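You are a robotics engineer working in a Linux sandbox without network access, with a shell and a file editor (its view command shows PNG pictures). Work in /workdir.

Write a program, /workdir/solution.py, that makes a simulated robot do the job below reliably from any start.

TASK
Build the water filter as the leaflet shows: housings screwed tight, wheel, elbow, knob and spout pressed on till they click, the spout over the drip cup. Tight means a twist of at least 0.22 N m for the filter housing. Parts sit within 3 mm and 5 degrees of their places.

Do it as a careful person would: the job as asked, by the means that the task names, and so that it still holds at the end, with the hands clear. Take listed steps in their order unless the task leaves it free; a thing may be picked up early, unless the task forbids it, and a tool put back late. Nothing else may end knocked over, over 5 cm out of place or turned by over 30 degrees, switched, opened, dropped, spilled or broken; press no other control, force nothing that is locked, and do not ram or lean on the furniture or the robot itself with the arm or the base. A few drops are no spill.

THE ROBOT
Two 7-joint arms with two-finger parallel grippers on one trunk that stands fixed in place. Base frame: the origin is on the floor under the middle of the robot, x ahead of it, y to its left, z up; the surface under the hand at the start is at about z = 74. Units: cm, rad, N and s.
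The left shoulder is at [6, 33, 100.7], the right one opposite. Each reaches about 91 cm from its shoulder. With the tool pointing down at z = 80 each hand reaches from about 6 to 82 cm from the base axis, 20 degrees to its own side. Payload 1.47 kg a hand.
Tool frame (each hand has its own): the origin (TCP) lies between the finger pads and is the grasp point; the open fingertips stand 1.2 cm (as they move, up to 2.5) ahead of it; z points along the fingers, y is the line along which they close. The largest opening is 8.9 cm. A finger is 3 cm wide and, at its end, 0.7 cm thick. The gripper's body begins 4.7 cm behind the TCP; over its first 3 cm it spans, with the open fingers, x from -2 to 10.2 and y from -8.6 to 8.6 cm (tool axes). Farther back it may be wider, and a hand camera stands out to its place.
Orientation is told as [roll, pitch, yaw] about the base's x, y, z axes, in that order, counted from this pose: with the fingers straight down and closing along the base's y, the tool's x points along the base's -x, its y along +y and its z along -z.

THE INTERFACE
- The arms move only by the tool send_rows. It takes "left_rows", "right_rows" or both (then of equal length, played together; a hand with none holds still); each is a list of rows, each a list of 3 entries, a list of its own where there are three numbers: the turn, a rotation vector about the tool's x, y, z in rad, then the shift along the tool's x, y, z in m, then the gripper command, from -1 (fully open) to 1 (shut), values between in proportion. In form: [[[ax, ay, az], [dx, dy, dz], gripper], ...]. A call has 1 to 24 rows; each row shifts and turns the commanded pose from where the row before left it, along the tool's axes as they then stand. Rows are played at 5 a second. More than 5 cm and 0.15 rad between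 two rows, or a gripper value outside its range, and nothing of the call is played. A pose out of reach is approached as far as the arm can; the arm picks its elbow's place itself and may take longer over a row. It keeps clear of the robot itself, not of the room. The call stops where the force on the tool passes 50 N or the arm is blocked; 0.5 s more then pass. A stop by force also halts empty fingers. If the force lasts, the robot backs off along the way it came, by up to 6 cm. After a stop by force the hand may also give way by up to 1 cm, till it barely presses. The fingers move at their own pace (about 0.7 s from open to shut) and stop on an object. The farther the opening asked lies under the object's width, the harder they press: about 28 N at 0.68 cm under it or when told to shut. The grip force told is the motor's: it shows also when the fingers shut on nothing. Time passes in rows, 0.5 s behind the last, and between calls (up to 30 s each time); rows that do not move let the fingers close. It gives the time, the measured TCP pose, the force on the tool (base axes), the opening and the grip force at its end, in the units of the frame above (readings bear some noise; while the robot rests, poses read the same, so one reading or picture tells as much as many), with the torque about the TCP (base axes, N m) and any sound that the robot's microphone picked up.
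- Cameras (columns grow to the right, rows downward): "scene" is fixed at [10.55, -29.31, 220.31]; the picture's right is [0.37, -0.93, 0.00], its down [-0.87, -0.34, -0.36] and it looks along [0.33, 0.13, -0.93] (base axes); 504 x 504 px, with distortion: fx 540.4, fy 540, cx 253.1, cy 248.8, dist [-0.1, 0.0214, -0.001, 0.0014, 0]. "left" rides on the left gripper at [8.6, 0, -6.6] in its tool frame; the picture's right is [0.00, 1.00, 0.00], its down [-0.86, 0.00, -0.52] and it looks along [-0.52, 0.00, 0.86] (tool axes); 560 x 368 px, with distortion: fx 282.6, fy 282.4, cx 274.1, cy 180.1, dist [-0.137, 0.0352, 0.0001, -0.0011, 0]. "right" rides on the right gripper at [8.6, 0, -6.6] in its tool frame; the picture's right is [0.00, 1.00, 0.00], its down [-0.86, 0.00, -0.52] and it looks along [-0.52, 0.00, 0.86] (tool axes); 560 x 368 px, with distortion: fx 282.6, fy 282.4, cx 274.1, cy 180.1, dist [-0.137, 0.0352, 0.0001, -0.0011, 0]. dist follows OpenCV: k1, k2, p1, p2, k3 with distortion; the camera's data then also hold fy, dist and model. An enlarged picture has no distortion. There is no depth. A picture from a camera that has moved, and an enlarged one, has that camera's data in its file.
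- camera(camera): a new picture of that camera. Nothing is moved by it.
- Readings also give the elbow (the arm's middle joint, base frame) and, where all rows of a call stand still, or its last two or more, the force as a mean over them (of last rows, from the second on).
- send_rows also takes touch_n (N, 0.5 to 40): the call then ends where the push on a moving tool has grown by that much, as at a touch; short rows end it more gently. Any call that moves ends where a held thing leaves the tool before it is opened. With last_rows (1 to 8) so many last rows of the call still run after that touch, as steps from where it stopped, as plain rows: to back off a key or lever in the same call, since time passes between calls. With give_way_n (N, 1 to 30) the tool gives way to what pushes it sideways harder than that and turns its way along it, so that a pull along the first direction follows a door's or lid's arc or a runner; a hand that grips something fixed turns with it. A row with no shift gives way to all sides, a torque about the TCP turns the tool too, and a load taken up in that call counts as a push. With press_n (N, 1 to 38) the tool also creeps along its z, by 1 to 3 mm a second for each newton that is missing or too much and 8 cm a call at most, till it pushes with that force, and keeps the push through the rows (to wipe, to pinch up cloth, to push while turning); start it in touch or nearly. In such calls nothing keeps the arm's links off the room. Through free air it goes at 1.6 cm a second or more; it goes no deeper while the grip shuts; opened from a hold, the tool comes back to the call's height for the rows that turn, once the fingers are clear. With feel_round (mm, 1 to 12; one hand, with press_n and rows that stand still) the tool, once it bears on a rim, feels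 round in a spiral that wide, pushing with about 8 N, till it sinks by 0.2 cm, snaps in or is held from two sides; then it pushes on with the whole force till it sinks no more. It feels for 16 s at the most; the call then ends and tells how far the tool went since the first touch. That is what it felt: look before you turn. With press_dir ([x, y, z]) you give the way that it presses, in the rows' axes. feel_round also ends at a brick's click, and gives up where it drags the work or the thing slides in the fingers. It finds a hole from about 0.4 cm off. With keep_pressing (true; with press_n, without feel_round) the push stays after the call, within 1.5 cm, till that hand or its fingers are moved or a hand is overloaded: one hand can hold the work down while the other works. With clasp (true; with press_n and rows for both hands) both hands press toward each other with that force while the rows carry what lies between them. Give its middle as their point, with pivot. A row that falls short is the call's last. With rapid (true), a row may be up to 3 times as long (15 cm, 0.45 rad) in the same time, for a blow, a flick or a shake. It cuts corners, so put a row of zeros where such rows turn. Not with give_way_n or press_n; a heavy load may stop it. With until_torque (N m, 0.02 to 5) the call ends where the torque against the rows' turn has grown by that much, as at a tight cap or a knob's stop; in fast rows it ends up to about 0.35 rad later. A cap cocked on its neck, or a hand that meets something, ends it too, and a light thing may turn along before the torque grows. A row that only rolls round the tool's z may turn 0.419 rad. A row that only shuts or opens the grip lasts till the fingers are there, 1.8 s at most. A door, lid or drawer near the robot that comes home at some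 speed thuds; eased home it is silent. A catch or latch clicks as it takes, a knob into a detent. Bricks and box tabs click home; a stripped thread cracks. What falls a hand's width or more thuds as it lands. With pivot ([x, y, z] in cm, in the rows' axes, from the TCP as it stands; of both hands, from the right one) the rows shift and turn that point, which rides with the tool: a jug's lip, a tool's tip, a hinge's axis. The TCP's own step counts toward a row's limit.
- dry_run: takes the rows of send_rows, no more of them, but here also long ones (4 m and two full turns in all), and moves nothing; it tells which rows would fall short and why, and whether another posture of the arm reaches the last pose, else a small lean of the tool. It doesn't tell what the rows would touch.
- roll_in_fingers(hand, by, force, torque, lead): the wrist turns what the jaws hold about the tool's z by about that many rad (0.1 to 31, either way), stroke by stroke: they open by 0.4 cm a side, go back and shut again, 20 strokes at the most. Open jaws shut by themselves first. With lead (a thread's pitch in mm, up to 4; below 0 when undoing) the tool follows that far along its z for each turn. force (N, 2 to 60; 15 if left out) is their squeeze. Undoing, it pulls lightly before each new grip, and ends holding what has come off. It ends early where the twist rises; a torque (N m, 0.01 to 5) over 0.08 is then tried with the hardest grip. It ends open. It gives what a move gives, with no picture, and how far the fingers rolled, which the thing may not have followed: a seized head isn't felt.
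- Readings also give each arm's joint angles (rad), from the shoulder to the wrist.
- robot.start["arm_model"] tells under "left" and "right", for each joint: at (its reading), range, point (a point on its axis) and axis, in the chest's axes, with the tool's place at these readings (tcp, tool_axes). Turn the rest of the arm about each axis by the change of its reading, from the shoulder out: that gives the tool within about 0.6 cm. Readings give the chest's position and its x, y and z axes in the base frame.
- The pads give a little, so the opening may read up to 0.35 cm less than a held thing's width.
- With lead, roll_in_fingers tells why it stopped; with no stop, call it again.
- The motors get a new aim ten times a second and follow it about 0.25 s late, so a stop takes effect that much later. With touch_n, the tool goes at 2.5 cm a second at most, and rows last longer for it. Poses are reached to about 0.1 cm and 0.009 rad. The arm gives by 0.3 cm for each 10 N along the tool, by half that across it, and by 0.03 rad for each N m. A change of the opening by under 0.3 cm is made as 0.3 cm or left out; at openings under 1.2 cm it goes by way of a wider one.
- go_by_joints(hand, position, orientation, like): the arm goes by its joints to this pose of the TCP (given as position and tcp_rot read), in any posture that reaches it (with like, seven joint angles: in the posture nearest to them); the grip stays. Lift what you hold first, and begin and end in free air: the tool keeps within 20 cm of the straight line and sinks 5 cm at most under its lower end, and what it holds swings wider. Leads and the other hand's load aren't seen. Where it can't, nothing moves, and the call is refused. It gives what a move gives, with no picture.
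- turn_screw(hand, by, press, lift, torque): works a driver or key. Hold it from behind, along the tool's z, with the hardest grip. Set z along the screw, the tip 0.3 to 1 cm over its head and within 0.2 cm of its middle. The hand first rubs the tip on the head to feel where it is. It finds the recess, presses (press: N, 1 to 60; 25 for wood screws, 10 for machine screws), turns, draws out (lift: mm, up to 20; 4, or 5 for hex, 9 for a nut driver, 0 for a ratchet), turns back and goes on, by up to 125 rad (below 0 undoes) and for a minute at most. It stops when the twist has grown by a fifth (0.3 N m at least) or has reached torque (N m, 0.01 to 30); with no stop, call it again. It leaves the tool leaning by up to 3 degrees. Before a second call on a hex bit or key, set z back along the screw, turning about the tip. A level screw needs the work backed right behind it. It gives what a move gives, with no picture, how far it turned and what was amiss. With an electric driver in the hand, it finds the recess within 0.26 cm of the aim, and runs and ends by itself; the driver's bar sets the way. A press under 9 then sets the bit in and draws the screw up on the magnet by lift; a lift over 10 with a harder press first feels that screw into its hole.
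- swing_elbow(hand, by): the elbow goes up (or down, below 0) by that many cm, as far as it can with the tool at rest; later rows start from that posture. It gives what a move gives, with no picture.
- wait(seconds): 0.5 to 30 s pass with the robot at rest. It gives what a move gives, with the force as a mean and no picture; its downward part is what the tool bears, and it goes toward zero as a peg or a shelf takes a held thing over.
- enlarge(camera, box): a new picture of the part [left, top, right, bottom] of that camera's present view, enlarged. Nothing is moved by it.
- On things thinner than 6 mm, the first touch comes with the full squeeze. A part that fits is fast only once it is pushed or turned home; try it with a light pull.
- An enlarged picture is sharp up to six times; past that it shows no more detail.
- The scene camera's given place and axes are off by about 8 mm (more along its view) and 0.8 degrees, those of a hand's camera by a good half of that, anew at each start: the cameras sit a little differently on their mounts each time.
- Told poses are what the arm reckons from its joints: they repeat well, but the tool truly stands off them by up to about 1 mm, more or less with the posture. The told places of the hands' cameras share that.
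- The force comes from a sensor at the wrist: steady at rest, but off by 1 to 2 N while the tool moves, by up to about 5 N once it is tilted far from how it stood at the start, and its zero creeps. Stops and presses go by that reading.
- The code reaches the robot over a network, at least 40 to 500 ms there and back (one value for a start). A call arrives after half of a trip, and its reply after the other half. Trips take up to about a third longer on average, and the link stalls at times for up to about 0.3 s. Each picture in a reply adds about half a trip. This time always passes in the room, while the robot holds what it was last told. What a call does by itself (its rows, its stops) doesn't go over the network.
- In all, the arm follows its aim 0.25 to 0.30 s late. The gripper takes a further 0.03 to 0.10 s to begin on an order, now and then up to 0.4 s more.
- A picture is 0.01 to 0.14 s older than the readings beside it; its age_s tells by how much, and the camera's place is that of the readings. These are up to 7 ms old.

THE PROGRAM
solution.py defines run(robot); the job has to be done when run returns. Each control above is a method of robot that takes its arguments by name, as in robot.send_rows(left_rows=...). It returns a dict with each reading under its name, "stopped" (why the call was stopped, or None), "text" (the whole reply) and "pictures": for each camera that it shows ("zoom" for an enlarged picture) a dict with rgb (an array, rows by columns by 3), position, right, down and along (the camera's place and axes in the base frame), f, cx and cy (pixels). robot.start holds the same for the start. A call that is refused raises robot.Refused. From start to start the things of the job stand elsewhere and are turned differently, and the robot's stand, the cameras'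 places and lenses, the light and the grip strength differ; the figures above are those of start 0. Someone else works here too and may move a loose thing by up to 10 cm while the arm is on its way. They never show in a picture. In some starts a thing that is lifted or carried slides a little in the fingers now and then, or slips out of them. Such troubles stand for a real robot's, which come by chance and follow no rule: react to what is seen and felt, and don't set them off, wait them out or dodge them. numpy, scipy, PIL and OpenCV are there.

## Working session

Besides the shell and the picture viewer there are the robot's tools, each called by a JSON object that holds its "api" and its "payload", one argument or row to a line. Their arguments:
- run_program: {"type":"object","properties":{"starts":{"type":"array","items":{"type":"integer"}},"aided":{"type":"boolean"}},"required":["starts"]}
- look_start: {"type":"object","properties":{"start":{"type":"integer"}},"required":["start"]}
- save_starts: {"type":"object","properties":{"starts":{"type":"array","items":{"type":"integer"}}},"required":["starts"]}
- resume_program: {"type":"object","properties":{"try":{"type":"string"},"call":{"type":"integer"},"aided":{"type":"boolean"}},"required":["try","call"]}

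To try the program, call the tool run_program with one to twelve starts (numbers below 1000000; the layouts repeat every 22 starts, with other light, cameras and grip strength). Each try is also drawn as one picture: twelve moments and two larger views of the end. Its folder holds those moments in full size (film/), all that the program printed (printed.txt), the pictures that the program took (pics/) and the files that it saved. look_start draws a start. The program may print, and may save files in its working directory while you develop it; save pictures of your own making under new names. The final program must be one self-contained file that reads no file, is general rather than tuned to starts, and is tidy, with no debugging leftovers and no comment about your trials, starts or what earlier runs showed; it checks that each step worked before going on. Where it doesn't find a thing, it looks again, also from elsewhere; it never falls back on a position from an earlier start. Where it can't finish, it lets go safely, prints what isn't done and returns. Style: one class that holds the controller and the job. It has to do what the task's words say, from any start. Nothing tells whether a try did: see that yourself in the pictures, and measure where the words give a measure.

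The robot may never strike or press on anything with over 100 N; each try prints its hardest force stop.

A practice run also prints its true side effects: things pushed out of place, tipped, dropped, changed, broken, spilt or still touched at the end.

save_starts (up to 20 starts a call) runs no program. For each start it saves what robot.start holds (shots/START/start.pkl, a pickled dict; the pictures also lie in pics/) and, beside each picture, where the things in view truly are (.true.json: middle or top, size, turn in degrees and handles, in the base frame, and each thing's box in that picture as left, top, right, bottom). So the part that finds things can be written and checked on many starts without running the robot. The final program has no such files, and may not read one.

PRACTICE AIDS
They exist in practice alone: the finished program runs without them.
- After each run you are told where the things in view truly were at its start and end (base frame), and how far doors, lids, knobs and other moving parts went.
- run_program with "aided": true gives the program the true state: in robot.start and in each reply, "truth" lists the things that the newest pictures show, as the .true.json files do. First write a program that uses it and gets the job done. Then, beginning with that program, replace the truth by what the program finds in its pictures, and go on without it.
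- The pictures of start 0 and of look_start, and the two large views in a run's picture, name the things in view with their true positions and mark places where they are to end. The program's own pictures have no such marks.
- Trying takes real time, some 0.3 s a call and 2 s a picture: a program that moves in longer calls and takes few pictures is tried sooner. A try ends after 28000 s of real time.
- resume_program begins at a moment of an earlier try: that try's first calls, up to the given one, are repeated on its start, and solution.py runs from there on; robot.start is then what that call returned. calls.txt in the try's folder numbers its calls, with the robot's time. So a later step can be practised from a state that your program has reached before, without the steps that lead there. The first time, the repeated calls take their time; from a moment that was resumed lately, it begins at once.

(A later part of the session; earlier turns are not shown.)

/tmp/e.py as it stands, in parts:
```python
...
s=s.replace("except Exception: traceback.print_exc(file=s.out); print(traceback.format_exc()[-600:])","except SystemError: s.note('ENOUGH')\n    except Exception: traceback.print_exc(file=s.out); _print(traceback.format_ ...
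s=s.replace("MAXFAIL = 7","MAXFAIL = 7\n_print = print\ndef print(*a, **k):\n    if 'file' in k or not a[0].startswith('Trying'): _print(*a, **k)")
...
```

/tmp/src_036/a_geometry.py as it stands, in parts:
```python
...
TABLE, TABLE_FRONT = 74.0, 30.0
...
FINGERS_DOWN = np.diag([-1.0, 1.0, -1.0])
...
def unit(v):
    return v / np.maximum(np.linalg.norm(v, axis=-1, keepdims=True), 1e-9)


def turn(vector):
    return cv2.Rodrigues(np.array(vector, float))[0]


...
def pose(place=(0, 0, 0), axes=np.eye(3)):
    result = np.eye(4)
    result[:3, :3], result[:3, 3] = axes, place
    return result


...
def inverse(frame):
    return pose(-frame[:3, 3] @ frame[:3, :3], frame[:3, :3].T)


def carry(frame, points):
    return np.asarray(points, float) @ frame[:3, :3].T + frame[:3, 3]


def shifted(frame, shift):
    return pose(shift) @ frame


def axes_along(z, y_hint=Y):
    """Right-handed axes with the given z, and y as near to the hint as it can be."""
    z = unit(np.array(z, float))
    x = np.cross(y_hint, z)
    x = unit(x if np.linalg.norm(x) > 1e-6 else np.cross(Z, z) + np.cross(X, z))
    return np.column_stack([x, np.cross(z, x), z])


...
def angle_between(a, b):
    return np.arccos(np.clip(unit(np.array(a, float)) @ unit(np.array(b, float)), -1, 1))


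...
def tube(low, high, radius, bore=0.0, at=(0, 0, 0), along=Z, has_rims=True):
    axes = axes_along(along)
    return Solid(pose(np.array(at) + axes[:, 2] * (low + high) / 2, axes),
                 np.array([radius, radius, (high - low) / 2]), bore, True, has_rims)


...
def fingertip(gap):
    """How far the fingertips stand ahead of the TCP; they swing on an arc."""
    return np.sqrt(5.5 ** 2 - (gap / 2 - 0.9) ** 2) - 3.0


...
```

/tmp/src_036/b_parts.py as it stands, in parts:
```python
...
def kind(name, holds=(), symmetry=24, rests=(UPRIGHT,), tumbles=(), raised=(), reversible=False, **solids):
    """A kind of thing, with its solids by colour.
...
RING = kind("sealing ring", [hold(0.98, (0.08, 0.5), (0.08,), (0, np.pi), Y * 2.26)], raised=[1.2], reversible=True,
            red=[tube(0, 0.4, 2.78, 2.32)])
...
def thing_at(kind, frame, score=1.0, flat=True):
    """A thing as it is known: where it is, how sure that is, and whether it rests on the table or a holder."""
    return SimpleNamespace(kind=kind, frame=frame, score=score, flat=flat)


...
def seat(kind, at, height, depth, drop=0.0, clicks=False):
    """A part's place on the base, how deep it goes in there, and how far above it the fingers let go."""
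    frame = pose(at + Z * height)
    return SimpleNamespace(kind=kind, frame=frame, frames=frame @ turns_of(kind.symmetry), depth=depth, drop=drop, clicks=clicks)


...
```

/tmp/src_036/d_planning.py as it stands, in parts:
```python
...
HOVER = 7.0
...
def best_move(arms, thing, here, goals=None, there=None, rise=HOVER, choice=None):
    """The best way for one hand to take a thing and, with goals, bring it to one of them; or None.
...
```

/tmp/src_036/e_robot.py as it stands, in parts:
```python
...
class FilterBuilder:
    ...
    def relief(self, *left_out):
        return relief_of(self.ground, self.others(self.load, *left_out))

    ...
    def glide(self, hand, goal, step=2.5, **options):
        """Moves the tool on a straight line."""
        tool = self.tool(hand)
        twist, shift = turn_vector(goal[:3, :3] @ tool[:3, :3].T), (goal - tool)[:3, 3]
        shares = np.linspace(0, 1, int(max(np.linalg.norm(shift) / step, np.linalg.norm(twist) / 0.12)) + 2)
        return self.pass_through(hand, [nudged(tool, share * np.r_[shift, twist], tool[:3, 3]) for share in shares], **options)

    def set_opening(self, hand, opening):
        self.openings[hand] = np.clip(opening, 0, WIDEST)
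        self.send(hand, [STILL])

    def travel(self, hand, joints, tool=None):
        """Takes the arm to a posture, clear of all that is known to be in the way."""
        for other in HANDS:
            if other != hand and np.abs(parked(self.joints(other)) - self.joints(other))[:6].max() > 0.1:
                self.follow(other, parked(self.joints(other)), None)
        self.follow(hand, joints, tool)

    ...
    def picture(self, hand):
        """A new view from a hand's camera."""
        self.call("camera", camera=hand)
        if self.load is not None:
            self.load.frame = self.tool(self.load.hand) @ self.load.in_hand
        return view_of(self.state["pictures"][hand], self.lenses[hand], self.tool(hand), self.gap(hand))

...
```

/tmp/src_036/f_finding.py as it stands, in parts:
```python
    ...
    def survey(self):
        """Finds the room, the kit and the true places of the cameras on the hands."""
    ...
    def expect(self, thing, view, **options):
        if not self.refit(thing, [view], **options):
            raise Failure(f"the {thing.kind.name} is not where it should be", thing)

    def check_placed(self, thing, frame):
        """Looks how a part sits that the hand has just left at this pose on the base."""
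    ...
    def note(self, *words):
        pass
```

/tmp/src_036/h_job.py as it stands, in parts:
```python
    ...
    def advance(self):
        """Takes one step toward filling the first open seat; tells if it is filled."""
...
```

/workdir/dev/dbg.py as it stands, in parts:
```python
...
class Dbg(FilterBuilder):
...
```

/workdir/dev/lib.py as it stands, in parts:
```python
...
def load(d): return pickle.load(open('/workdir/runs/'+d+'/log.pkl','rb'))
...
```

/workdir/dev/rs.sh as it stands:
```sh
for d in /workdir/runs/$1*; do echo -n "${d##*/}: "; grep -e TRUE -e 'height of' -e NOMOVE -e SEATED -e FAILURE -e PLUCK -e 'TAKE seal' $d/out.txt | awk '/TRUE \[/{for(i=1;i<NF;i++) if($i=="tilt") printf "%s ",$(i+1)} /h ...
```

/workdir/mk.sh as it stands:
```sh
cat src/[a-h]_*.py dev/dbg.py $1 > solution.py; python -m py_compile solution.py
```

{"api": "run_program", "payload": {
  "starts": [74,77,63],
  "aided": true
}}

```text
start 74: the program ran to its end; ended at 158 s after 102 calls; force stops 0; side effects: none; picture: runs/040_start74/film.png
truly, at the start (base frame, cm): water filter base middle [51.7, 0.5, 76.4], turned -1.0 degrees; sealing ring middle [51.0, 37.9, 75.4], turned 102.0 degrees; sediment cartridge middle [87.4, 35.4, 77.5], turned -33.0 degrees; cartridge cap middle [56.6, -38.4, 75.1], turned 8.0 degrees; sealing ring middle [52.7, 30.5, 75.4], turned 102.0 degrees; carbon cartridge middle [64.1, 20.7, 77.5], turned -116.0 degrees; cartridge cap middle [83.1, -33.7, 75.1], turned 87.0 degrees; sealing ring middle [54.3, 23.2, 75.4], turned 102.0 degrees; mineral cartridge middle [61.6, 14.6, 77.5], turned -112.0 degrees; cartridge cap middle [38.3, -41.9, 75.1], turned -94.0 degrees; top bar middle [73.4, -1.3, 75.4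], turned -91.0 degrees; spout collar middle [58.6, -15.3, 75.0], turned 12.0 degrees; drip cup middle [91.2, -31.6, 75.1], turned 79.0 degrees; drip grid middle [46.6, -20.8, 75.3], turned -127.0 degrees; filter housing middle [39.4, 24.9, 76.7], turned 141.0 degrees; filter housing middle [63.1, 35.0, 76.7], turned -111.0 degrees
truly, at the end (base frame, cm): water filter base middle [51.7, 0.5, 76.4], turned -1.0 degrees; sealing ring middle [57.5, 4.5, 77.0], turned 67.0 degrees; sediment cartridge middle [87.4, 35.4, 77.5], turned -33.0 degrees; cartridge cap middle [56.6, -38.4, 75.1], turned 8.0 degrees; sealing ring middle [49.3, 4.7, 77.0], turned 42.0 degrees; carbon cartridge middle [64.1, 20.7, 77.5], turned -116.0 degrees; cartridge cap middle [83.1, -33.7, 75.1], turned 87.0 degrees; sealing ring middle [41.0, 4.9, 77.0], turned 14.0 degrees; mineral cartridge middle [61.6, 14.6, 77.5], turned -112.0 degrees; cartridge cap middle [38.3, -41.9, 75.1], turned -94.0 degrees; top bar middle [73.4, -1.3, 75.4], turned -91.0 degrees; drip cup middle [91.2, -31.6, 75.1], turned 79.0 degrees; drip grid middle [46.6, -20.8, 75.3], turned -127.0 degrees; filter housing middle [39.4, 24.9, 76.7], turned 141.0 degrees; filter housing middle [63.1, 35.0, 76.7], turned -111.0 degrees; filter housing middle [76.2, 26.0, 76.7], turned -88.0 degrees

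start 77: the program ran to its end; ended at 185 s after 101 calls; force stops 0; side effects: none; picture: runs/040_start77/film.png
truly, at the start (base frame, cm): water filter base middle [62.6, -8.4, 76.4], turned 97.0 degrees; sealing ring middle [43.1, 30.2, 75.4], turned 107.0 degrees; sediment cartridge middle [75.1, 17.8, 77.5], turned -129.0 degrees; cartridge cap middle [35.5, -16.4, 75.1], turned -32.0 degrees; sealing ring middle [45.3, 23.0, 75.4], turned 107.0 degrees; carbon cartridge middle [40.0, -7.5, 77.5], turned 85.0 degrees; cartridge cap middle [64.3, -34.3, 75.1], turned -21.0 degrees; sealing ring middle [47.4, 15.8, 75.4], turned 107.0 degrees; mineral cartridge middle [61.8, 36.2, 77.5], turned 175.0 degrees; cartridge cap middle [58.0, -46.1, 75.1], turned -35.0 degrees; top bar middle [75.4, -8.5, 75.4], turned -90.0 degrees; spout collar middle [83.6, -44.3, 75.0], turned 168.0 degrees; drip cup middle [55.4, -36.6, 75.1], turned -168.0 degrees; drip grid middle [46.9, -42.1, 75.3], turned -126.0 degrees; filter housing middle [88.3, 29.1, 76.7], turned 145.0 degrees; filter housing middle [65.1, 22.7, 76.7], turned 79.0 degrees
truly, at the end (base frame, cm): water filter base middle [62.6, -8.4, 76.4], turned 97.0 degrees; sealing ring middle [58.8, -11.3, 77.0], turned 166.0 degrees; sediment cartridge middle [75.1, 17.8, 77.5], turned -129.0 degrees; cartridge cap middle [35.5, -16.4, 75.1], turned -32.0 degrees; sealing ring middle [57.9, -3.1, 77.9], turned 168.0 degrees; carbon cartridge middle [40.0, -7.5, 77.5], turned 85.0 degrees; cartridge cap middle [64.3, -34.3, 75.1], turned -21.0 degrees; sealing ring middle [59.7, -19.6, 77.7], turned 111.0 degrees; mineral cartridge middle [61.8, 36.2, 77.5], turned 175.0 degrees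; cartridge cap middle [58.0, -46.1, 75.1], turned -35.0 degrees; top bar middle [75.4, -8.5, 75.4], turned -90.0 degrees; spout collar middle [83.6, -44.3, 75.0], turned 168.0 degrees; drip cup middle [55.4, -36.6, 75.1], turned -168.0 degrees; drip grid middle [46.9, -42.1, 75.3], turned -126.0 degrees; filter housing middle [88.3, 29.1, 76.7], turned 145.0 degrees; filter housing middle [85.8, 19.0, 76.7], turned -32.0 degrees

start 63: the program ran to its end; ended at 164 s after 97 calls; force stops 0; side effects: wf seal1 is still touched; picture: runs/040_start63/film.png
truly, at the start (base frame, cm): water filter base middle [61.4, -3.5, 76.4], turned -90.0 degrees; sealing ring middle [46.7, 31.1, 75.4], turned 71.0 degrees; sediment cartridge middle [49.5, 40.8, 77.5], turned -39.0 degrees; cartridge cap middle [43.9, -43.9, 75.1], turned -16.0 degrees; sealing ring middle [44.2, 24.0, 75.4], turned 71.0 degrees; carbon cartridge middle [44.5, 2.0, 77.5], turned 127.0 degrees; cartridge cap middle [52.1, -36.8, 75.1], turned 72.0 degrees; sealing ring middle [41.7, 16.9, 75.4], turned 71.0 degrees; mineral cartridge middle [64.0, 35.6, 77.5], turned 73.0 degrees; cartridge cap middle [74.6, -19.7, 75.1], turned 43.0 degrees; top bar middle [75.3, 5.4, 75.4], turned -94.0 degrees; spout collar middle [61.2, -45.4, 75.0], turned -118.0 degrees; drip cup middle [46.0, -22.6, 75.1], turned -109.0 degrees; drip grid middle [80.3, -36.9, 75.3], turned 98.0 degrees; filter housing middle [88.2, 32.6, 76.7], turned 159.0 degrees; filter housing middle [78.8, 25.6, 76.7], turned 86.0 degrees
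truly, at the end (base frame, cm): water filter base middle [61.4, -3.5, 76.4], turned -90.0 degrees; sealing ring middle [65.3, -1.1, 78.1], turned -65.0 degrees; sediment cartridge middle [49.5, 40.8, 77.5], turned -39.0 degrees; cartridge cap middle [43.9, -43.9, 75.1], turned -16.0 degrees; sealing ring middle [65.3, -9.1, 79.4], turned 80.0 degrees; carbon cartridge middle [44.5, 2.0, 77.5], turned 127.0 degrees; cartridge cap middle [52.1, -36.8, 75.1], turned 72.0 degrees; sealing ring middle [65.5, 7.3, 77.0], turned -62.0 degrees; mineral cartridge middle [64.0, 35.6, 77.5], turned 73.0 degrees; cartridge cap middle [74.6, -19.7, 75.1], turned 43.0 degrees; top bar middle [75.3, 5.4, 75.4], turned -94.0 degrees; spout collar middle [61.2, -45.4, 75.0], turned -118.0 degrees; drip cup middle [46.0, -22.6, 75.1], turned -109.0 degrees; drip grid middle [80.3, -36.9, 75.3], turned 98.0 degrees; filter housing middle [88.2, 32.6, 76.7], turned 159.0 degrees; filter housing middle [78.8, 25.6, 76.7], turned 86.0 degrees
```

```bash
cd /workdir; sh dev/rs.sh 040; grep -h -B1 -A2 'height of' runs/040_start7*/out.txt | grep send | sed 's/^ *//; s/  */ /g' | cut -c1-150 | head -8
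```

```text
040_start63: T (182.0) 0 T (35.0) 22 T F 
040_start74: T (239.0) 0 T (247.0) 0 T (46.0) 0 
040_start77: T (251.0) 11 T (358.0) 0 T (293.0) 16 
58 send l {'touch_n': 8} p [41.13 7.04 81.03] F [ 1. -0.9 -0.2] M [-0.01 -0.06 0.03] g 0.99 25.3 
59 send l p [41.13 7.04 81.04] F [-0.1 0.2 0.5] M [ 0.02 -0.01 0. ] g 1.48 0.2 
60 send l {'touch_n': 6} p [41.11 6.4 88.02] F [ 0.2 -0.2 -0.1] M [0.03 0.02 0. ] g 1.51 0.0 
77 send l {'touch_n': 8} p [48.93 6.77 81.1 ] F [-0.2 -1.4 2.1] M [ 0.05 -0.03 -0.02] g 0.96 24.9 
78 send l p [48.92 6.84 81.11] F [-0.8 0. 3.3] M [ 0.03 -0.06 0. ] g 1.48 0.1 
79 send l {'touch_n': 6} p [49.12 6.06 87.91] F [-0.3 -0.1 0. ] M [ 0.02 -0.04 0. ] g 1.48 0.0 
97 send l {'touch_n': 8} p [57.22 6.65 81.1 ] F [ 1.3 -4. -1.2] M [ 0.05 -0.01 0.04] g 0.99 24.6 
98 send l p [57.23 6.64 81.12] F [ 0.5 -0.3 0.7] M [0.06 0.03 0.01] g 1.48 0.0 
```

```bash
cd /workdir; grep -v -e ' pic ' -e route -e load runs/040_start63/out.txt | tail -n 32 | sed 's/ M \[[^]]*\]//; s/^ *//; s/  */ /g' | cut -c1-170 | grep -v go_b
```

```text
off [-0. 0.02 -0.6 ]
74 send l {'touch_n': 8} p [67.78 -0.93 81.54] F [ 0.2 0.3 -0.1] g 0.96 28.3 
75 send l {'touch_n': 8} p [66.69 -0.94 82.26] F [ 0.1 0.4 -0.4] g 0.96 27.4 
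76 send l {'touch_n': 8} p [66.95 -1.13 81.28] F [0. 0.4 0.1] g 0.96 27.6 stopped in row 7 (left hand): TOUCH
height of 35.0
77 send l p [66.95 -1.12 81.26] F [ 0.5 0.1 -0.1] g 1.47 0.0 
78 send l {'touch_n': 6} p [65.4 -1.25 88.04] F [-0.1 0.1 -0.3] g 1.47 0.0 
refit base [-0.03 0.02 0. ] 0.81
PLACED sealing ring [-2.38 0.49 3.54] tilt 19.4 yaw 2.4 0.91
TRUE [-2.4 0.35 4.1 ] z [2.6 5.5] tilt 22 yaw 25.0
TAKE sealing ring left cost 0.1 lean 0 w 0.98 [44.39 23.63 75.2 ]
82 send l p [65.19 -0.7 90.09] F [0.1 0.1 0. ] g 3.36 0.2 
refit sealing ring [-0.19 -0.12 0. ] 0.77
86 send l {'touch_n': 12} p [43.08 25.38 81.26] F [ 0.5 0. -0.2] g 3.36 0.0 
87 send l {'touch_n': 6} p [43.09 25.44 77.77] F [0.3 0. 0.2] g 3.36 0.1 
88 send l p [43.09 25.44 77.77] F [0.3 0. 0.1] g 0.99 27.8 
89 send l {'touch_n': 15} p [43. 25.46 84.83] F [0.5 0. 0. ] g 0.99 27.8 
refit base [-0.01 -0.03 0. ] 0.75
off [ 0.01 -0.04 -3.05]
93 send l {'touch_n': 8} p [63.91 -7.77 81.53] F [ 0. 0. -0.4] g 0.99 28.2 
refit base [-0.02 0.05 0. ] 0.79
off [-0.07 0.22 -0.64]
95 send l {'touch_n': 8} p [63.94 -7.48 81.59] F [ 0.2 0. -0.1] g 0.99 27.3 
96 send l {'touch_n': 8} p [63.81 -7.5 81.6 ] F [ 0.2 0. -0.2] g 0.99 28.0 left hand out of reach, approached as far as the arm can: row 2 (row 2: the arm is stretched; s
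REFUSED send_rows send_rows was refused (row 1 steps farther than a row can; nothing moved)
FAILURE send_rows was refused (row 1 steps farther than a row can; nothing moved)
real 81 s, cpu 16 s, sim 164 s
```

```bash
cd /workdir && cat > dev/x1.py <<'EOF'
rng = np.random.default_rng()
def astride(width):
    strip = kind("strip to press on", symmetry=2, grey=[tube(0, 0.1, 0.1)])
    for lean in np.radians((0, 15, -15, 30, -30, 50)):
        axes = turn(Y * lean) @ FINGERS_DOWN
        tool = pose(-axes @ (-1.55 * np.sign(lean), 0, fingertip(width)), axes)
        strip.grasps.append(SimpleNamespace(tool=tool, width=width, cost=4 * abs(lean)))
    return strip
ASTRIDE = astride(4.8)
def lower(s, goal, beyond, force=5):
    if s.load.kind is RING and goal[2, 3] > TABLE + 3: goal = shifted(goal, turn(Z * rng.uniform(0, 7)) @ X * rng.uniform(.14, .22))
    return FilterBuilder.lower(s, goal, beyond, force)
def press_ring_down(self, ring, seat):
    out = unit(-ring.frame[:3, 2] * ring.frame[2, 2] * (1, 1, 0))
    frame = pose(carry(self.base.frame @ seat.frame, 2.2 * Z), axes_along(Z, out))
    move = best_move(self.arms, thing_at(ASTRIDE, frame), self.relief(ring))
    if move is None:
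        self.note('NOMOVE'); return False
    hand, held = move.hand, inverse(self.base.frame) @ move.frame @ move.grasp.tool
    self.set_opening(hand, 4.8)
    self.travel(hand, move.joints)
    self.expect(self.base, self.picture(hand), reach=0.2)
    tool = shifted(self.base.frame @ held, -0.25 * out)
    self.glide(hand, shifted(tool, 0.7 * Z), touch_n=8)
    self.glide(hand, shifted(tool, -0.6 * Z), 0.1, touch_n=2)
    z0 = (self.tool(hand) - tool)[2, 3]
    self.glide(hand, shifted(self.tool(hand), 0.55 * out), 0.03, press_n=4, press_dir=(-Z @ tool[:3, :3]).tolist())
    self.note("height of ring", '%.0f/%.2f/%.2f' % (np.degrees(angle_between(tool[:3, 2], -Z)), z0 + 2.2, (self.tool(hand) - tool)[2, 3] + 2.2))
    self.glide(hand, shifted(self.tool(hand), HOVER * Z), touch_n=20)
    self.check_placed(ring, self.base.frame @ seat.frame)
    return True
Dbg.lower, Dbg.press_ring_down = lower, press_ring_down
def main(s):
    if not s.resumed: s.survey(); s.note('SURVEYED')
    n=0
    while len(s.filled) < 3 and n < 16:
        n += 1
        try: s.advance()
        except Failure as e: s.note('FAILURE', e); break
EOF
sh mk.sh dev/x1.py
```

```text
(no output)
```

{"api": "run_program", "payload": {
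  "starts": [74,77,63],
  "aided": true
}}

```text
start 74: the program ran to its end; ended at 244 s after 145 calls; force stops 0; side effects: none; picture: runs/041_start74/film.png
truly, at the start (base frame, cm): water filter base middle [51.7, 0.5, 76.4], turned -1.0 degrees; sealing ring middle [51.0, 37.9, 75.4], turned 102.0 degrees; sediment cartridge middle [87.4, 35.4, 77.5], turned -33.0 degrees; cartridge cap middle [56.6, -38.4, 75.1], turned 8.0 degrees; sealing ring middle [52.7, 30.5, 75.4], turned 102.0 degrees; carbon cartridge middle [64.1, 20.7, 77.5], turned -116.0 degrees; cartridge cap middle [83.1, -33.7, 75.1], turned 87.0 degrees; sealing ring middle [54.3, 23.2, 75.4], turned 102.0 degrees; mineral cartridge middle [61.6, 14.6, 77.5], turned -112.0 degrees; cartridge cap middle [38.3, -41.9, 75.1], turned -94.0 degrees; top bar middle [73.4, -1.3, 75.4], turned -91.0 degrees; spout collar middle [58.6, -15.3, 75.0], turned 12.0 degrees; drip cup middle [91.2, -31.6, 75.1], turned 79.0 degrees; drip grid middle [46.6, -20.8, 75.3], turned -127.0 degrees; filter housing middle [39.4, 24.9, 76.7], turned 141.0 degrees; filter housing middle [63.1, 35.0, 76.7], turned -111.0 degrees
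truly, at the end (base frame, cm): water filter base middle [51.7, 0.5, 76.4], turned -1.0 degrees; sealing ring middle [57.6, 4.5, 77.0], turned 69.0 degrees; sediment cartridge middle [87.4, 35.4, 77.5], turned -33.0 degrees; cartridge cap middle [56.6, -38.4, 75.1], turned 8.0 degrees; sealing ring middle [49.3, 4.6, 77.0], turned 41.0 degrees; carbon cartridge middle [64.1, 20.7, 77.5], turned -116.0 degrees; cartridge cap middle [83.1, -33.7, 75.1], turned 87.0 degrees; sealing ring middle [41.1, 4.9, 77.0], turned 11.0 degrees; mineral cartridge middle [61.6, 14.6, 77.5], turned -112.0 degrees; cartridge cap middle [38.3, -41.9, 75.1], turned -94.0 degrees; top bar middle [73.4, -1.3, 75.4], turned -91.0 degrees; spout collar middle [58.6, -15.3, 75.0], turned 12.0 degrees; drip cup middle [91.2, -31.6, 75.1], turned 79.0 degrees; drip grid middle [46.6, -20.8, 75.3], turned -127.0 degrees; filter housing middle [39.4, 24.9, 76.7], turned 141.0 degrees; filter housing middle [63.1, 35.0, 76.7], turned -111.0 degrees

start 77: the program ran to its end; ended at 91 s after 49 calls; force stops 0; side effects: none; picture: runs/041_start77/film.png
truly, at the start (base frame, cm): water filter base middle [62.6, -8.4, 76.4], turned 97.0 degrees; sealing ring middle [43.1, 30.2, 75.4], turned 107.0 degrees; sediment cartridge middle [75.1, 17.8, 77.5], turned -129.0 degrees; cartridge cap middle [35.5, -16.4, 75.1], turned -32.0 degrees; sealing ring middle [45.3, 23.0, 75.4], turned 107.0 degrees; carbon cartridge middle [40.0, -7.5, 77.5], turned 85.0 degrees; cartridge cap middle [64.3, -34.3, 75.1], turned -21.0 degrees; sealing ring middle [47.4, 15.8, 75.4], turned 107.0 degrees; mineral cartridge middle [61.8, 36.2, 77.5], turned 175.0 degrees; cartridge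 cap middle [58.0, -46.1, 75.1], turned -35.0 degrees; top bar middle [75.4, -8.5, 75.4], turned -90.0 degrees; spout collar middle [83.6, -44.3, 75.0], turned 168.0 degrees; drip cup middle [55.4, -36.6, 75.1], turned -168.0 degrees; drip grid middle [46.9, -42.1, 75.3], turned -126.0 degrees; filter housing middle [88.3, 29.1, 76.7], turned 145.0 degrees; filter housing middle [65.1, 22.7, 76.7], turned 79.0 degrees
truly, at the end (base frame, cm): water filter base middle [62.6, -8.4, 76.4], turned 97.0 degrees; sealing ring middle [43.1, 30.2, 75.4], turned 107.0 degrees; sediment cartridge middle [75.1, 17.8, 77.5], turned -129.0 degrees; cartridge cap middle [35.5, -16.4, 75.1], turned -32.0 degrees; sealing ring middle [45.2, 23.0, 75.4], turned 107.0 degrees; carbon cartridge middle [40.0, -7.5, 77.5], turned 85.0 degrees; cartridge cap middle [64.3, -34.3, 75.1], turned -21.0 degrees; sealing ring middle [57.8, 0.7, 78.0], turned 103.0 degrees; mineral cartridge middle [61.8, 36.2, 77.5], turned 175.0 degrees; cartridge cap middle [58.0, -46.1, 75.1], turned -35.0 degrees; top bar middle [75.4, -8.5, 75.4], turned -90.0 degrees; spout collar middle [83.6, -44.3, 75.0], turned 168.0 degrees; drip cup middle [55.4, -36.6, 75.1], turned -168.0 degrees; drip grid middle [46.9, -42.1, 75.3], turned -126.0 degrees; filter housing middle [88.3, 29.1, 76.7], turned 145.0 degrees; filter housing middle [65.1, 22.7, 76.7], turned 79.0 degrees

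start 63: the program ran to its end; ended at 215 s after 122 calls; force stops 0; side effects: none; picture: runs/041_start63/film.png
truly, at the start (base frame, cm): water filter base middle [61.4, -3.5, 76.4], turned -90.0 degrees; sealing ring middle [46.7, 31.1, 75.4], turned 71.0 degrees; sediment cartridge middle [49.5, 40.8, 77.5], turned -39.0 degrees; cartridge cap middle [43.9, -43.9, 75.1], turned -16.0 degrees; sealing ring middle [44.2, 24.0, 75.4], turned 71.0 degrees; carbon cartridge middle [44.5, 2.0, 77.5], turned 127.0 degrees; cartridge cap middle [52.1, -36.8, 75.1], turned 72.0 degrees; sealing ring middle [41.7, 16.9, 75.4], turned 71.0 degrees; mineral cartridge middle [64.0, 35.6, 77.5], turned 73.0 degrees; cartridge cap middle [74.6, -19.7, 75.1], turned 43.0 degrees; top bar middle [75.3, 5.4, 75.4], turned -94.0 degrees; spout collar middle [61.2, -45.4, 75.0], turned -118.0 degrees; drip cup middle [46.0, -22.6, 75.1], turned -109.0 degrees; drip grid middle [80.3, -36.9, 75.3], turned 98.0 degrees; filter housing middle [88.2, 32.6, 76.7], turned 159.0 degrees; filter housing middle [78.8, 25.6, 76.7], turned 86.0 degrees
truly, at the end (base frame, cm): water filter base middle [61.4, -3.5, 76.4], turned -90.0 degrees; sealing ring middle [65.5, -0.9, 77.0], turned -64.0 degrees; sediment cartridge middle [49.5, 40.8, 77.5], turned -39.0 degrees; cartridge cap middle [43.9, -43.9, 75.1], turned -16.0 degrees; sealing ring middle [65.4, -9.2, 77.0], turned 67.0 degrees; carbon cartridge middle [44.5, 2.0, 77.5], turned 127.0 degrees; cartridge cap middle [52.1, -36.8, 75.1], turned 72.0 degrees; sealing ring middle [65.4, 7.3, 77.0], turned -62.0 degrees; mineral cartridge middle [64.0, 35.6, 77.5], turned 73.0 degrees; cartridge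 cap middle [74.6, -19.7, 75.1], turned 43.0 degrees; top bar middle [75.3, 5.4, 75.4], turned -94.0 degrees; spout collar middle [61.2, -45.4, 75.0], turned -118.0 degrees; drip cup middle [46.0, -22.6, 75.1], turned -109.0 degrees; drip grid middle [80.3, -36.9, 75.3], turned 98.0 degrees; filter housing middle [88.2, 32.6, 76.7], turned 159.0 degrees; filter housing middle [78.8, 25.6, 76.7], turned 86.0 degrees
```

```bash
cd /workdir; sh dev/rs.sh 041
```

```text
041_start63: T 21 (0/1.88/0.33) 0 | T 13 (0/1.64/0.34) 0 | T 0 | 
041_start74: T 20 (0/2.03/1.26) 0 | T 16 (0/2.11/0.59) 0 | T 0 | 
041_start77: T F 
```

```bash
cd /workdir/dev; sed -n '700,790p' ../runs/036_start56/out.txt | grep -e ' pic ' -e TAKE -e FAIL -e 'housing' -e height -e '    load' | sed 's/^ *//; s/  */ /g' | cut -c1-130 | head -40
```

```text
SEATED filter housing
CHECKPOINT filter housing call 346 t 717.5 /workdir/ck/63_-4_94_31_-36_102_718.gz
TAKE filter housing left cost 4.2 lean 33 w 5.5 [78.06 34.1 76.75]
349 pic 89 left
refit filter housing [ 0.03 -0.16 0. ] 0.72
356 pic 90 left
FAILURE the base is not where it should be
362 pic 91 left
load [ 0.26 0. -0. ] [ 0. -0. 0.] 0.07
load [-0.03 0.05 0.09] [-0. 0.04 -0.01] 0.03
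load [0.98 0.15 0.99] [-0.01 0.03 -0.02] -0.06
load [-0.91 -0.15 -1.75] [ 0.01 -0.22 0.02] -0.03
load [-0.5 0. -0.73] [-0. -0.09 -0. ] -0.08
load [0.73 0. 0.75] [-0. 0.1 -0. ] -0.11
load [1.29 0. 1.43] [-0. 0.2 -0. ] -0.06
368 pic 92 left
load [0.21 0. 0.01] [ 0. -0. 0.] 0.07
load [0.16 0.03 0.09] [-0. 0. -0.] 0.03
load [1.09 0.42 0.86] [-0.01 0.01 -0.03] 0.23
load [-1.05 0. -1.57] [-0. -0.2 -0. ] -0.22
load [-0.74 0. -0.84] [-0. -0.11 -0. ] -0.15
load [0.68 0. 0.73] [0. 0.1 0. ] -0.08
load [ 1.26 -0. 1.4 ] [-0. 0.21 -0. ] -0.07
375 pic 93 left
377 pic 94 left
380 pic 95 right
382 pic 96 right
384 pic 97 right
TAKE filter housing left cost 3.5 lean 47 w 5.5 [77.85 33.83 78.35]
389 pic 98 left
refit filter housing [0.04 0.05 0. ] 0.16
FAILURE the filter housing is not where it should be
392 pic 99 left
```

```bash
cd /workdir; ls; wc -l src/*.py dev/*.py; cat mk.sh; cat dev/x1.py; cat dev/x0.py; cat dev/ed.py
```

```text
__pycache__
ck
dev
lst.py
mk.sh
mk0.sh
pics
runs
shots
solution.py
src
src_old
start0
v
w
   244 src/a_geometry.py
   215 src/b_parts.py
   587 src/c_vision.py
   334 src/d_planning.py
   160 src/e_robot.py
   254 src/f_finding.py
   183 src/g_handling.py
   293 src/h_job.py
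    57 dev/ba.py
    58 dev/base0.py
    12 dev/cam.py
    11 dev/cr.py
    18 dev/d1.py
    23 dev/d2.py
   106 dev/dbg.py
    39 dev/dry.py
    28 dev/e1.py
    20 dev/e2.py
    29 dev/e3.py
    30 dev/e4.py
    43 dev/e5.py
    56 dev/e60.py
    78 dev/e61.py
    13 dev/e62.py
     4 dev/e63.py
     7 dev/ed.py
    12 dev/fin.py
    14 dev/fin2.py
    37 dev/kin.py
    50 dev/lib.py
     9 dev/loads.py
     8 dev/m1.py
    17 dev/m2.py
     7 dev/m2b.py
    27 dev/m3.py
    36 dev/m4.py
    46 dev/meas.py
    18 dev/mkworld.py
    15 dev/mont.py
    18 dev/off.py
    30 dev/ov.py
    12 dev/pv.py
     4 dev/s1.py
     8 dev/s2.py
    23 dev/t1.py
    15 dev/t10.py
    12 dev/t11.py
    14 dev/t12.py
    18 dev/t13.py
    14 dev/t14.py
    17 dev/t15.py
    18 dev/t16.py
     8 dev/t17.py
    16 dev/t18.py
    39 dev/t19.py
    15 dev/t2.py
    13 dev/t20.py
    18 dev/t21.py
    11 dev/t22.py
    15 dev/t23.py
    24 dev/t24.py
    19 dev/t25.py
    19 dev/t26.py
    14 dev/t27.py
    15 dev/t28.py
    12 dev/t29.py
    14 dev/t3.py
    11 dev/t30.py
    15 dev/t31.py
    17 dev/t32.py
    23 dev/t33.py
    30 dev/t4.py
     9 dev/t5.py
    21 dev/t6.py
    11 dev/t7.py
    18 dev/t8.py
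     7 dev/t9.py
    20 dev/why.py
     1 dev/x0.py
    39 dev/x1.py
    44 dev/x2.py
    16 dev/x3.py
    36 dev/x4.py
    33 dev/xl.py
  4004 total
cat src/[a-h]_*.py dev/dbg.py $1 > solution.py; python -m py_compile solution.py
rng = np.random.default_rng()
def astride(width):
    strip = kind("strip to press on", symmetry=2, grey=[tube(0, 0.1, 0.1)])
    for lean in np.radians((0, 15, -15, 30, -30, 50)):
        axes = turn(Y * lean) @ FINGERS_DOWN
        tool = pose(-axes @ (-1.55 * np.sign(lean), 0, fingertip(width)), axes)
        strip.grasps.append(SimpleNamespace(tool=tool, width=width, cost=4 * abs(lean)))
    return strip
ASTRIDE = astride(4.8)
def lower(s, goal, beyond, force=5):
    if s.load.kind is RING and goal[2, 3] > TABLE + 3: goal = shifted(goal, turn(Z * rng.uniform(0, 7)) @ X * rng.uniform(.14, .22))
    return FilterBuilder.lower(s, goal, beyond, force)
def press_ring_down(self, ring, seat):
    out = unit(-ring.frame[:3, 2] * ring.frame[2, 2] * (1, 1, 0))
    frame = pose(carry(self.base.frame @ seat.frame, 2.2 * Z), axes_along(Z, out))
    move = best_move(self.arms, thing_at(ASTRIDE, frame), self.relief(ring))
    if move is None:
        self.note('NOMOVE'); return False
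    hand, held = move.hand, inverse(self.base.frame) @ move.frame @ move.grasp.tool
    self.set_opening(hand, 4.8)
    self.travel(hand, move.joints)
    self.expect(self.base, self.picture(hand), reach=0.2)
    tool = shifted(self.base.frame @ held, -0.25 * out)
    self.glide(hand, shifted(tool, 0.7 * Z), touch_n=8)
    self.glide(hand, shifted(tool, -0.6 * Z), 0.1, touch_n=2)
    z0 = (self.tool(hand) - tool)[2, 3]
    self.glide(hand, shifted(self.tool(hand), 0.55 * out), 0.03, press_n=4, press_dir=(-Z @ tool[:3, :3]).tolist())
    self.note("height of ring", '%.0f/%.2f/%.2f' % (np.degrees(angle_between(tool[:3, 2], -Z)), z0 + 2.2, (self.tool(hand) - tool)[2, 3] + 2.2))
    self.glide(hand, shifted(self.tool(hand), HOVER * Z), touch_n=20)
    self.check_placed(ring, self.base.frame @ seat.frame)
    return True
Dbg.lower, Dbg.press_ring_down = lower, press_ring_down
def main(s):
    if not s.resumed: s.survey(); s.note('SURVEYED')
    n=0
    while len(s.filled) < 3 and n < 16:
        n += 1
        try: s.advance()
        except Failure as e: s.note('FAILURE', e); break

import os
os.chdir('/workdir/src')
A,B,C,D,E,F,G,H=sorted(f for f in os.listdir('.') if f.endswith('.py'))
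def rep(f,a,b,n=1):
    t=open(f).read();assert t.count(a)==n,(f,a,t.count(a));open(f,'w').write(t.replace(a,b))
def span(f,a,b,new):
    t=open(f).read();assert t.count(a)==1,(f,a,t.count(a));i=t.index(a);j=t.index(b,i) if b else len(t);open(f,'w').write(t[:i]+new+t[j:])
```

```bash
cd /workdir; cat src/g_handling.py
```

```text
    # ------------------------------------------------------------ handling

    def holding(self):
        """Whether the fingers still stand on the load."""
        return abs(self.gap(self.hand) - self.load.grasp.width) < 0.45

    def load_frame(self):
        return self.tool(self.hand) @ self.load.in_hand

    def refit_load(self, view):
        """Fits the load's pose in the fingers to a new view."""
        load, (x, y, z) = self.load, view.tool[:3, :3].T
        self.among_others([view], load)

        def fitted(start, play, handicap):
            freedoms = freedoms_of([0.3 * x, 0.03 * y, 0.06 * play * Z], [0.015 * play * y, 0.01 * play * x, 0.01 * play * z])
            frame = fit_edges([view], load.kind.shape, start, freedoms, 0.2 + 0.1 * play, 0.12)[0]
            self.note("load", (frame - load.frame)[:3, 3] @ view.tool[:3, :3], turn_vector(frame[:3, :3] @ load.frame[:3, :3].T) @ view.tool[:3, :3], round(agreement([view], load.kind, frame) - handicap, 2))
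            return agreement([view], load.kind, frame) - handicap, frame

        fits = [fitted(load.frame, 1, 0), fitted(load.frame, 6, 0.04), fitted(shifted(load.frame, -0.6 * Z), 4, 0.07)]
        if max(score for score, _ in fits) < FAIR:
            fits += [fitted(nudged(load.frame, np.r_[0, 0, 0, angle * y], view.tool[:3, 3]), 2, 0.15) for angle in (-0.2, -0.1, 0.1, 0.2)]
        frame = max((LIKELY, fits[0][1]), *fits, key=lambda fit: fit[0])[1]
        if not self.holding():
            raise Failure(f"the {load.kind.name} left the fingers")
        load.frame, load.in_hand = frame, inverse(view.tool) @ frame

    def roomy_opening(self, thing, tool, width, plays):
        """The widest of these openings for which the fingers have room beside a thing."""
        relief, openings = self.relief(thing), np.minimum(width + np.array(plays), WIDEST).round(1)
        costs = [crowding(relief, carry(tool, hand_points(opening)), (BLOCKED, 1, 0, 0)) for opening in openings]
        costs = np.array(costs) - 0.5 * np.array(plays)
        return openings[costs.argmin() if costs.min() < BLOCKED / 2 else -1]

    def take(self, move):
        """Grips a thing where a last look from above it shows it to be."""
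        thing, hand, grasp = move.thing, move.hand, move.grasp
        self.note("TAKE", thing.kind.name, hand, "cost", round(move.cost, 1), "lean", round(np.degrees(angle_between(move.frame[:3, :3] @ grasp.tool[:3, 2], -Z))), "w", grasp.width, thing.frame[:3, 3])
        thing.frame, tool = move.frame, move.frame @ grasp.tool
        self.set_opening(hand, self.roomy_opening(thing, tool, grasp.width, (2.4, 2.0, 1.6, 1.3, 1.0)))
        self.travel(hand, move.joints, raised(tool, HOVER))
        self.expect(thing, self.picture(hand))
        self.glide(hand, raised(thing.frame @ grasp.tool, 3.5), touch_n=12)
        if self.state["stopped"] or self.glide(hand, thing.frame @ grasp.tool, 0.6, touch_n=6):
            shun(thing.kind, grasp)
            raise Failure(f"the fingers met something on their way to the {thing.kind.name}", thing)
        self.set_opening(hand, 0)
        self.load, thing.hand, thing.grasp, thing.came_from = thing, hand, grasp, thing.frame
        thing.in_hand = inverse(self.tool(hand)) @ thing.frame
        thing.in_hand[1, 3] = inverse(grasp.tool)[1, 3]
        if grasp.is_rough:
            grasp.width = max(self.gap(hand), 0.9)
        if not self.holding():
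            shun(thing.kind, grasp)
            raise Failure(f"the fingers did not close on the {thing.kind.name}")

    def lift(self, rise):
        if self.glide(self.hand, shifted(self.tool(self.hand), Z * rise), 1.5, touch_n=15) or not self.holding():
            raise Failure(f"the {self.load.kind.name} did not come up")

    def bring_over(self, goals, rise):
        """Carries the load to above the handiest of the goals, which it returns."""
        load = self.load
        grasp = SimpleNamespace(tool=inverse(load.in_hand), width=load.grasp.width)
        costs, ends, joints = reach_for(self.arms[load.hand], self.relief(), shifted(goals, 0.25 * Z), [grasp], (0, 0.7), rise)
        if costs[0] >= BLOCKED:
            raise Failure(f"the {load.kind.name} cannot be brought to its place")
        self.travel(load.hand, joints[0])
        return goals[ends[0]]

    def move_load(self, frame, step=2.5, **options):
        return self.glide(self.hand, frame @ inverse(self.load.in_hand), step, **options)

    def lower(self, goal, beyond, force=5):
        """Lowers the load to the goal and on, till it touches; tells how far above the goal it is then."""
        self.move_load(shifted(goal, -Z * beyond), 0.2, touch_n=force)
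        if not self.holding():
            raise Failure(f"the {self.load.kind.name} left the fingers")
        self.note("height", (self.load_frame() - goal)[:3, 3])
        return (self.load_frame() - goal)[2, 3]

    def let_go(self):
        load, tool = self.load, self.tool(self.hand)
        load.frame, self.load = self.load_frame(), None
        plays = (0.5,) if load.kind is RING else (2.4, 1.6, 1.0, 0.7)
        self.set_opening(self.hand, self.roomy_opening(load, tool, load.grasp.width, plays))
        backed = [] if lifts_off(load, tool, self.openings[self.hand]) else [tool @ pose(-5 * Z)]
        for stop in (*backed, raised([tool, *backed][-1], HOVER)):
            if self.glide(self.hand, stop, 1.5, touch_n=6):
                raise Failure(f"the fingers caught on the {load.kind.name}", load)

    def set_down(self, goals):
        """Puts the load down on the table, at one of the goals."""
        load = self.load
        goal = self.bring_over(goals, 3)
        self.refit_load(self.picture(self.hand))
        if self.move_load(shifted(goal, 0.8 * Z), touch_n=8) or self.lower(goal, 0.8) > 0.6:
            raise Failure(f"something is in the way of the {load.kind.name}")
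        self.let_go()
        load.frame, load.flat, load.score = goal, True, SURE
        self.expect(load, self.picture(self.hand))

    def turn_in_place(self, move, turns):
        """Grips a thing and takes it through these turns about its own axis."""
        self.take(move)
        tools = move.thing.frame @ turns @ inverse(move.thing.in_hand)
        if self.pass_through(self.hand, tools, touch_n=12):
            raise Failure(f"the {move.thing.kind.name} does not turn")
        self.let_go()
        self.expect(move.thing, self.picture(self.hand))

    def insert(self, seat):
        """Lowers the load into its seat, aiming by what the hand's camera shows of both."""
        goal = self.bring_over(goals_at(self.base, seat), seat.depth + 2.5)
        on_base = inverse(self.base.frame) @ goal
        for spiral in (3, 4, 5, 5):
            for _ in range(2):
                view = self.picture(self.hand)
                self.expect(self.base, view, reach=0.3)
                self.refit_load(view)
                goal = self.base.frame @ on_base
                self.note("off", (goal - self.load.frame)[:3, 3])
                self.move_load(shifted(goal, Z * (seat.depth + 0.4)), 1.0, touch_n=8)
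            height = self.lower(goal, 0.0 if seat.kind is RING else 0.6)
            if height > 0.3 + 0.2 * seat.clicks and seat.kind is not RING:
                down = -Z @ self.tool(self.hand)[:3, :3]
                self.send(self.hand, [STILL] * 3, press_n=8, feel_round=spiral, press_dir=down.tolist())
                if seat.kind is SPOUT and not self.has_clicked(seat):
                    self.refit_load(self.picture(self.hand))
                height = (self.load_frame() - goal)[2, 3]
                self.note("height", height)
            is_astray = seat.kind is SPOUT and np.linalg.norm((self.load_frame() - goal)[:2, 3]) > 0.7
            if self.has_clicked(seat) or height < 0.5 + 0.2 * seat.clicks + 0.6 * (seat.kind is RING) and not is_astray:
                return goal
            self.lift(seat.depth + 1.5 - height)
        raise Failure(f"the {seat.kind.name} does not go into its place")

    def press_ring_down(self, ring, seat):
        """Wipes a ring off the collar that it hangs on, with the shut fingertips, and presses it down. Tells if it could."""
        frame, uphill = self.base.frame @ seat.frame, unit(Z - ring.frame[:3, 2] * ring.frame[2, 2])
        out, top = unit(uphill * (1, 1, 0)), middle_of(ring) + 2.65 * uphill + 0.3 * Z
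        move = best_move(self.arms, thing_at(STRIP, pose(top, axes_along(Z, out))), self.relief(ring))
        if move is None:
            return False
        hand, tool, seen_at = move.hand, move.frame @ move.grasp.tool, middle_of(ring)
        self.set_opening(hand, 4)
        self.travel(hand, move.joints)
        self.expect(ring, self.picture(hand))
        tool, stroke = shifted(tool, middle_of(ring) - seen_at), (frame[:3, 3] - middle_of(ring)) * (1, 1, 0) + 0.7 * out
        self.set_opening(hand, 0)
        self.glide(hand, shifted(tool, 1.5 * Z), touch_n=8)
        self.glide(hand, shifted(tool, -1.2 * Z), 0.15, touch_n=2)
        self.glide(hand, shifted(self.tool(hand), stroke), 0.25, press_n=3, press_dir=(-Z @ tool[:3, :3]).tolist())
        self.glide(hand, shifted(self.tool(hand), -1.6 * Z), 0.2, touch_n=5)
        self.note("height of ring", (self.tool(hand) - tool)[:3, 3])
        self.glide(hand, shifted(self.tool(hand), HOVER * Z), touch_n=8)
        self.set_opening(hand, 5)
        self.check_placed(ring, frame)
        return True

    def press_home(self, seat):
        """Pushes the load on, harder and harder, till it clicks."""
        down = (-Z @ self.tool(self.hand)[:3, :3]).tolist()
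        for force in (16, 22, 28, 36):
            if not self.has_clicked(seat):
                self.send(self.hand, [STILL] * 5, press_n=force, press_dir=down)
        if not self.has_clicked(seat):
            raise Failure(f"the {seat.kind.name} did not click")

    def screw_tight(self, housing, seat):
        move = best_move(self.arms, housing, self.relief(housing), choice=straight_grasps(HOUSING))
        if move is None:
            raise Failure("the housing cannot be gripped from above")
        self.take(move)
        for _ in range(3):
            if self.call("roll_in_fingers", hand=self.hand, by=31, torque=TIGHT, lead=1.8):
                break
        if "torque asked" in (self.state["stopped"] or ""):
            self.fast.append(seat)
        self.let_go()
        self.check_placed(housing, self.base.frame @ seat.frame)
```

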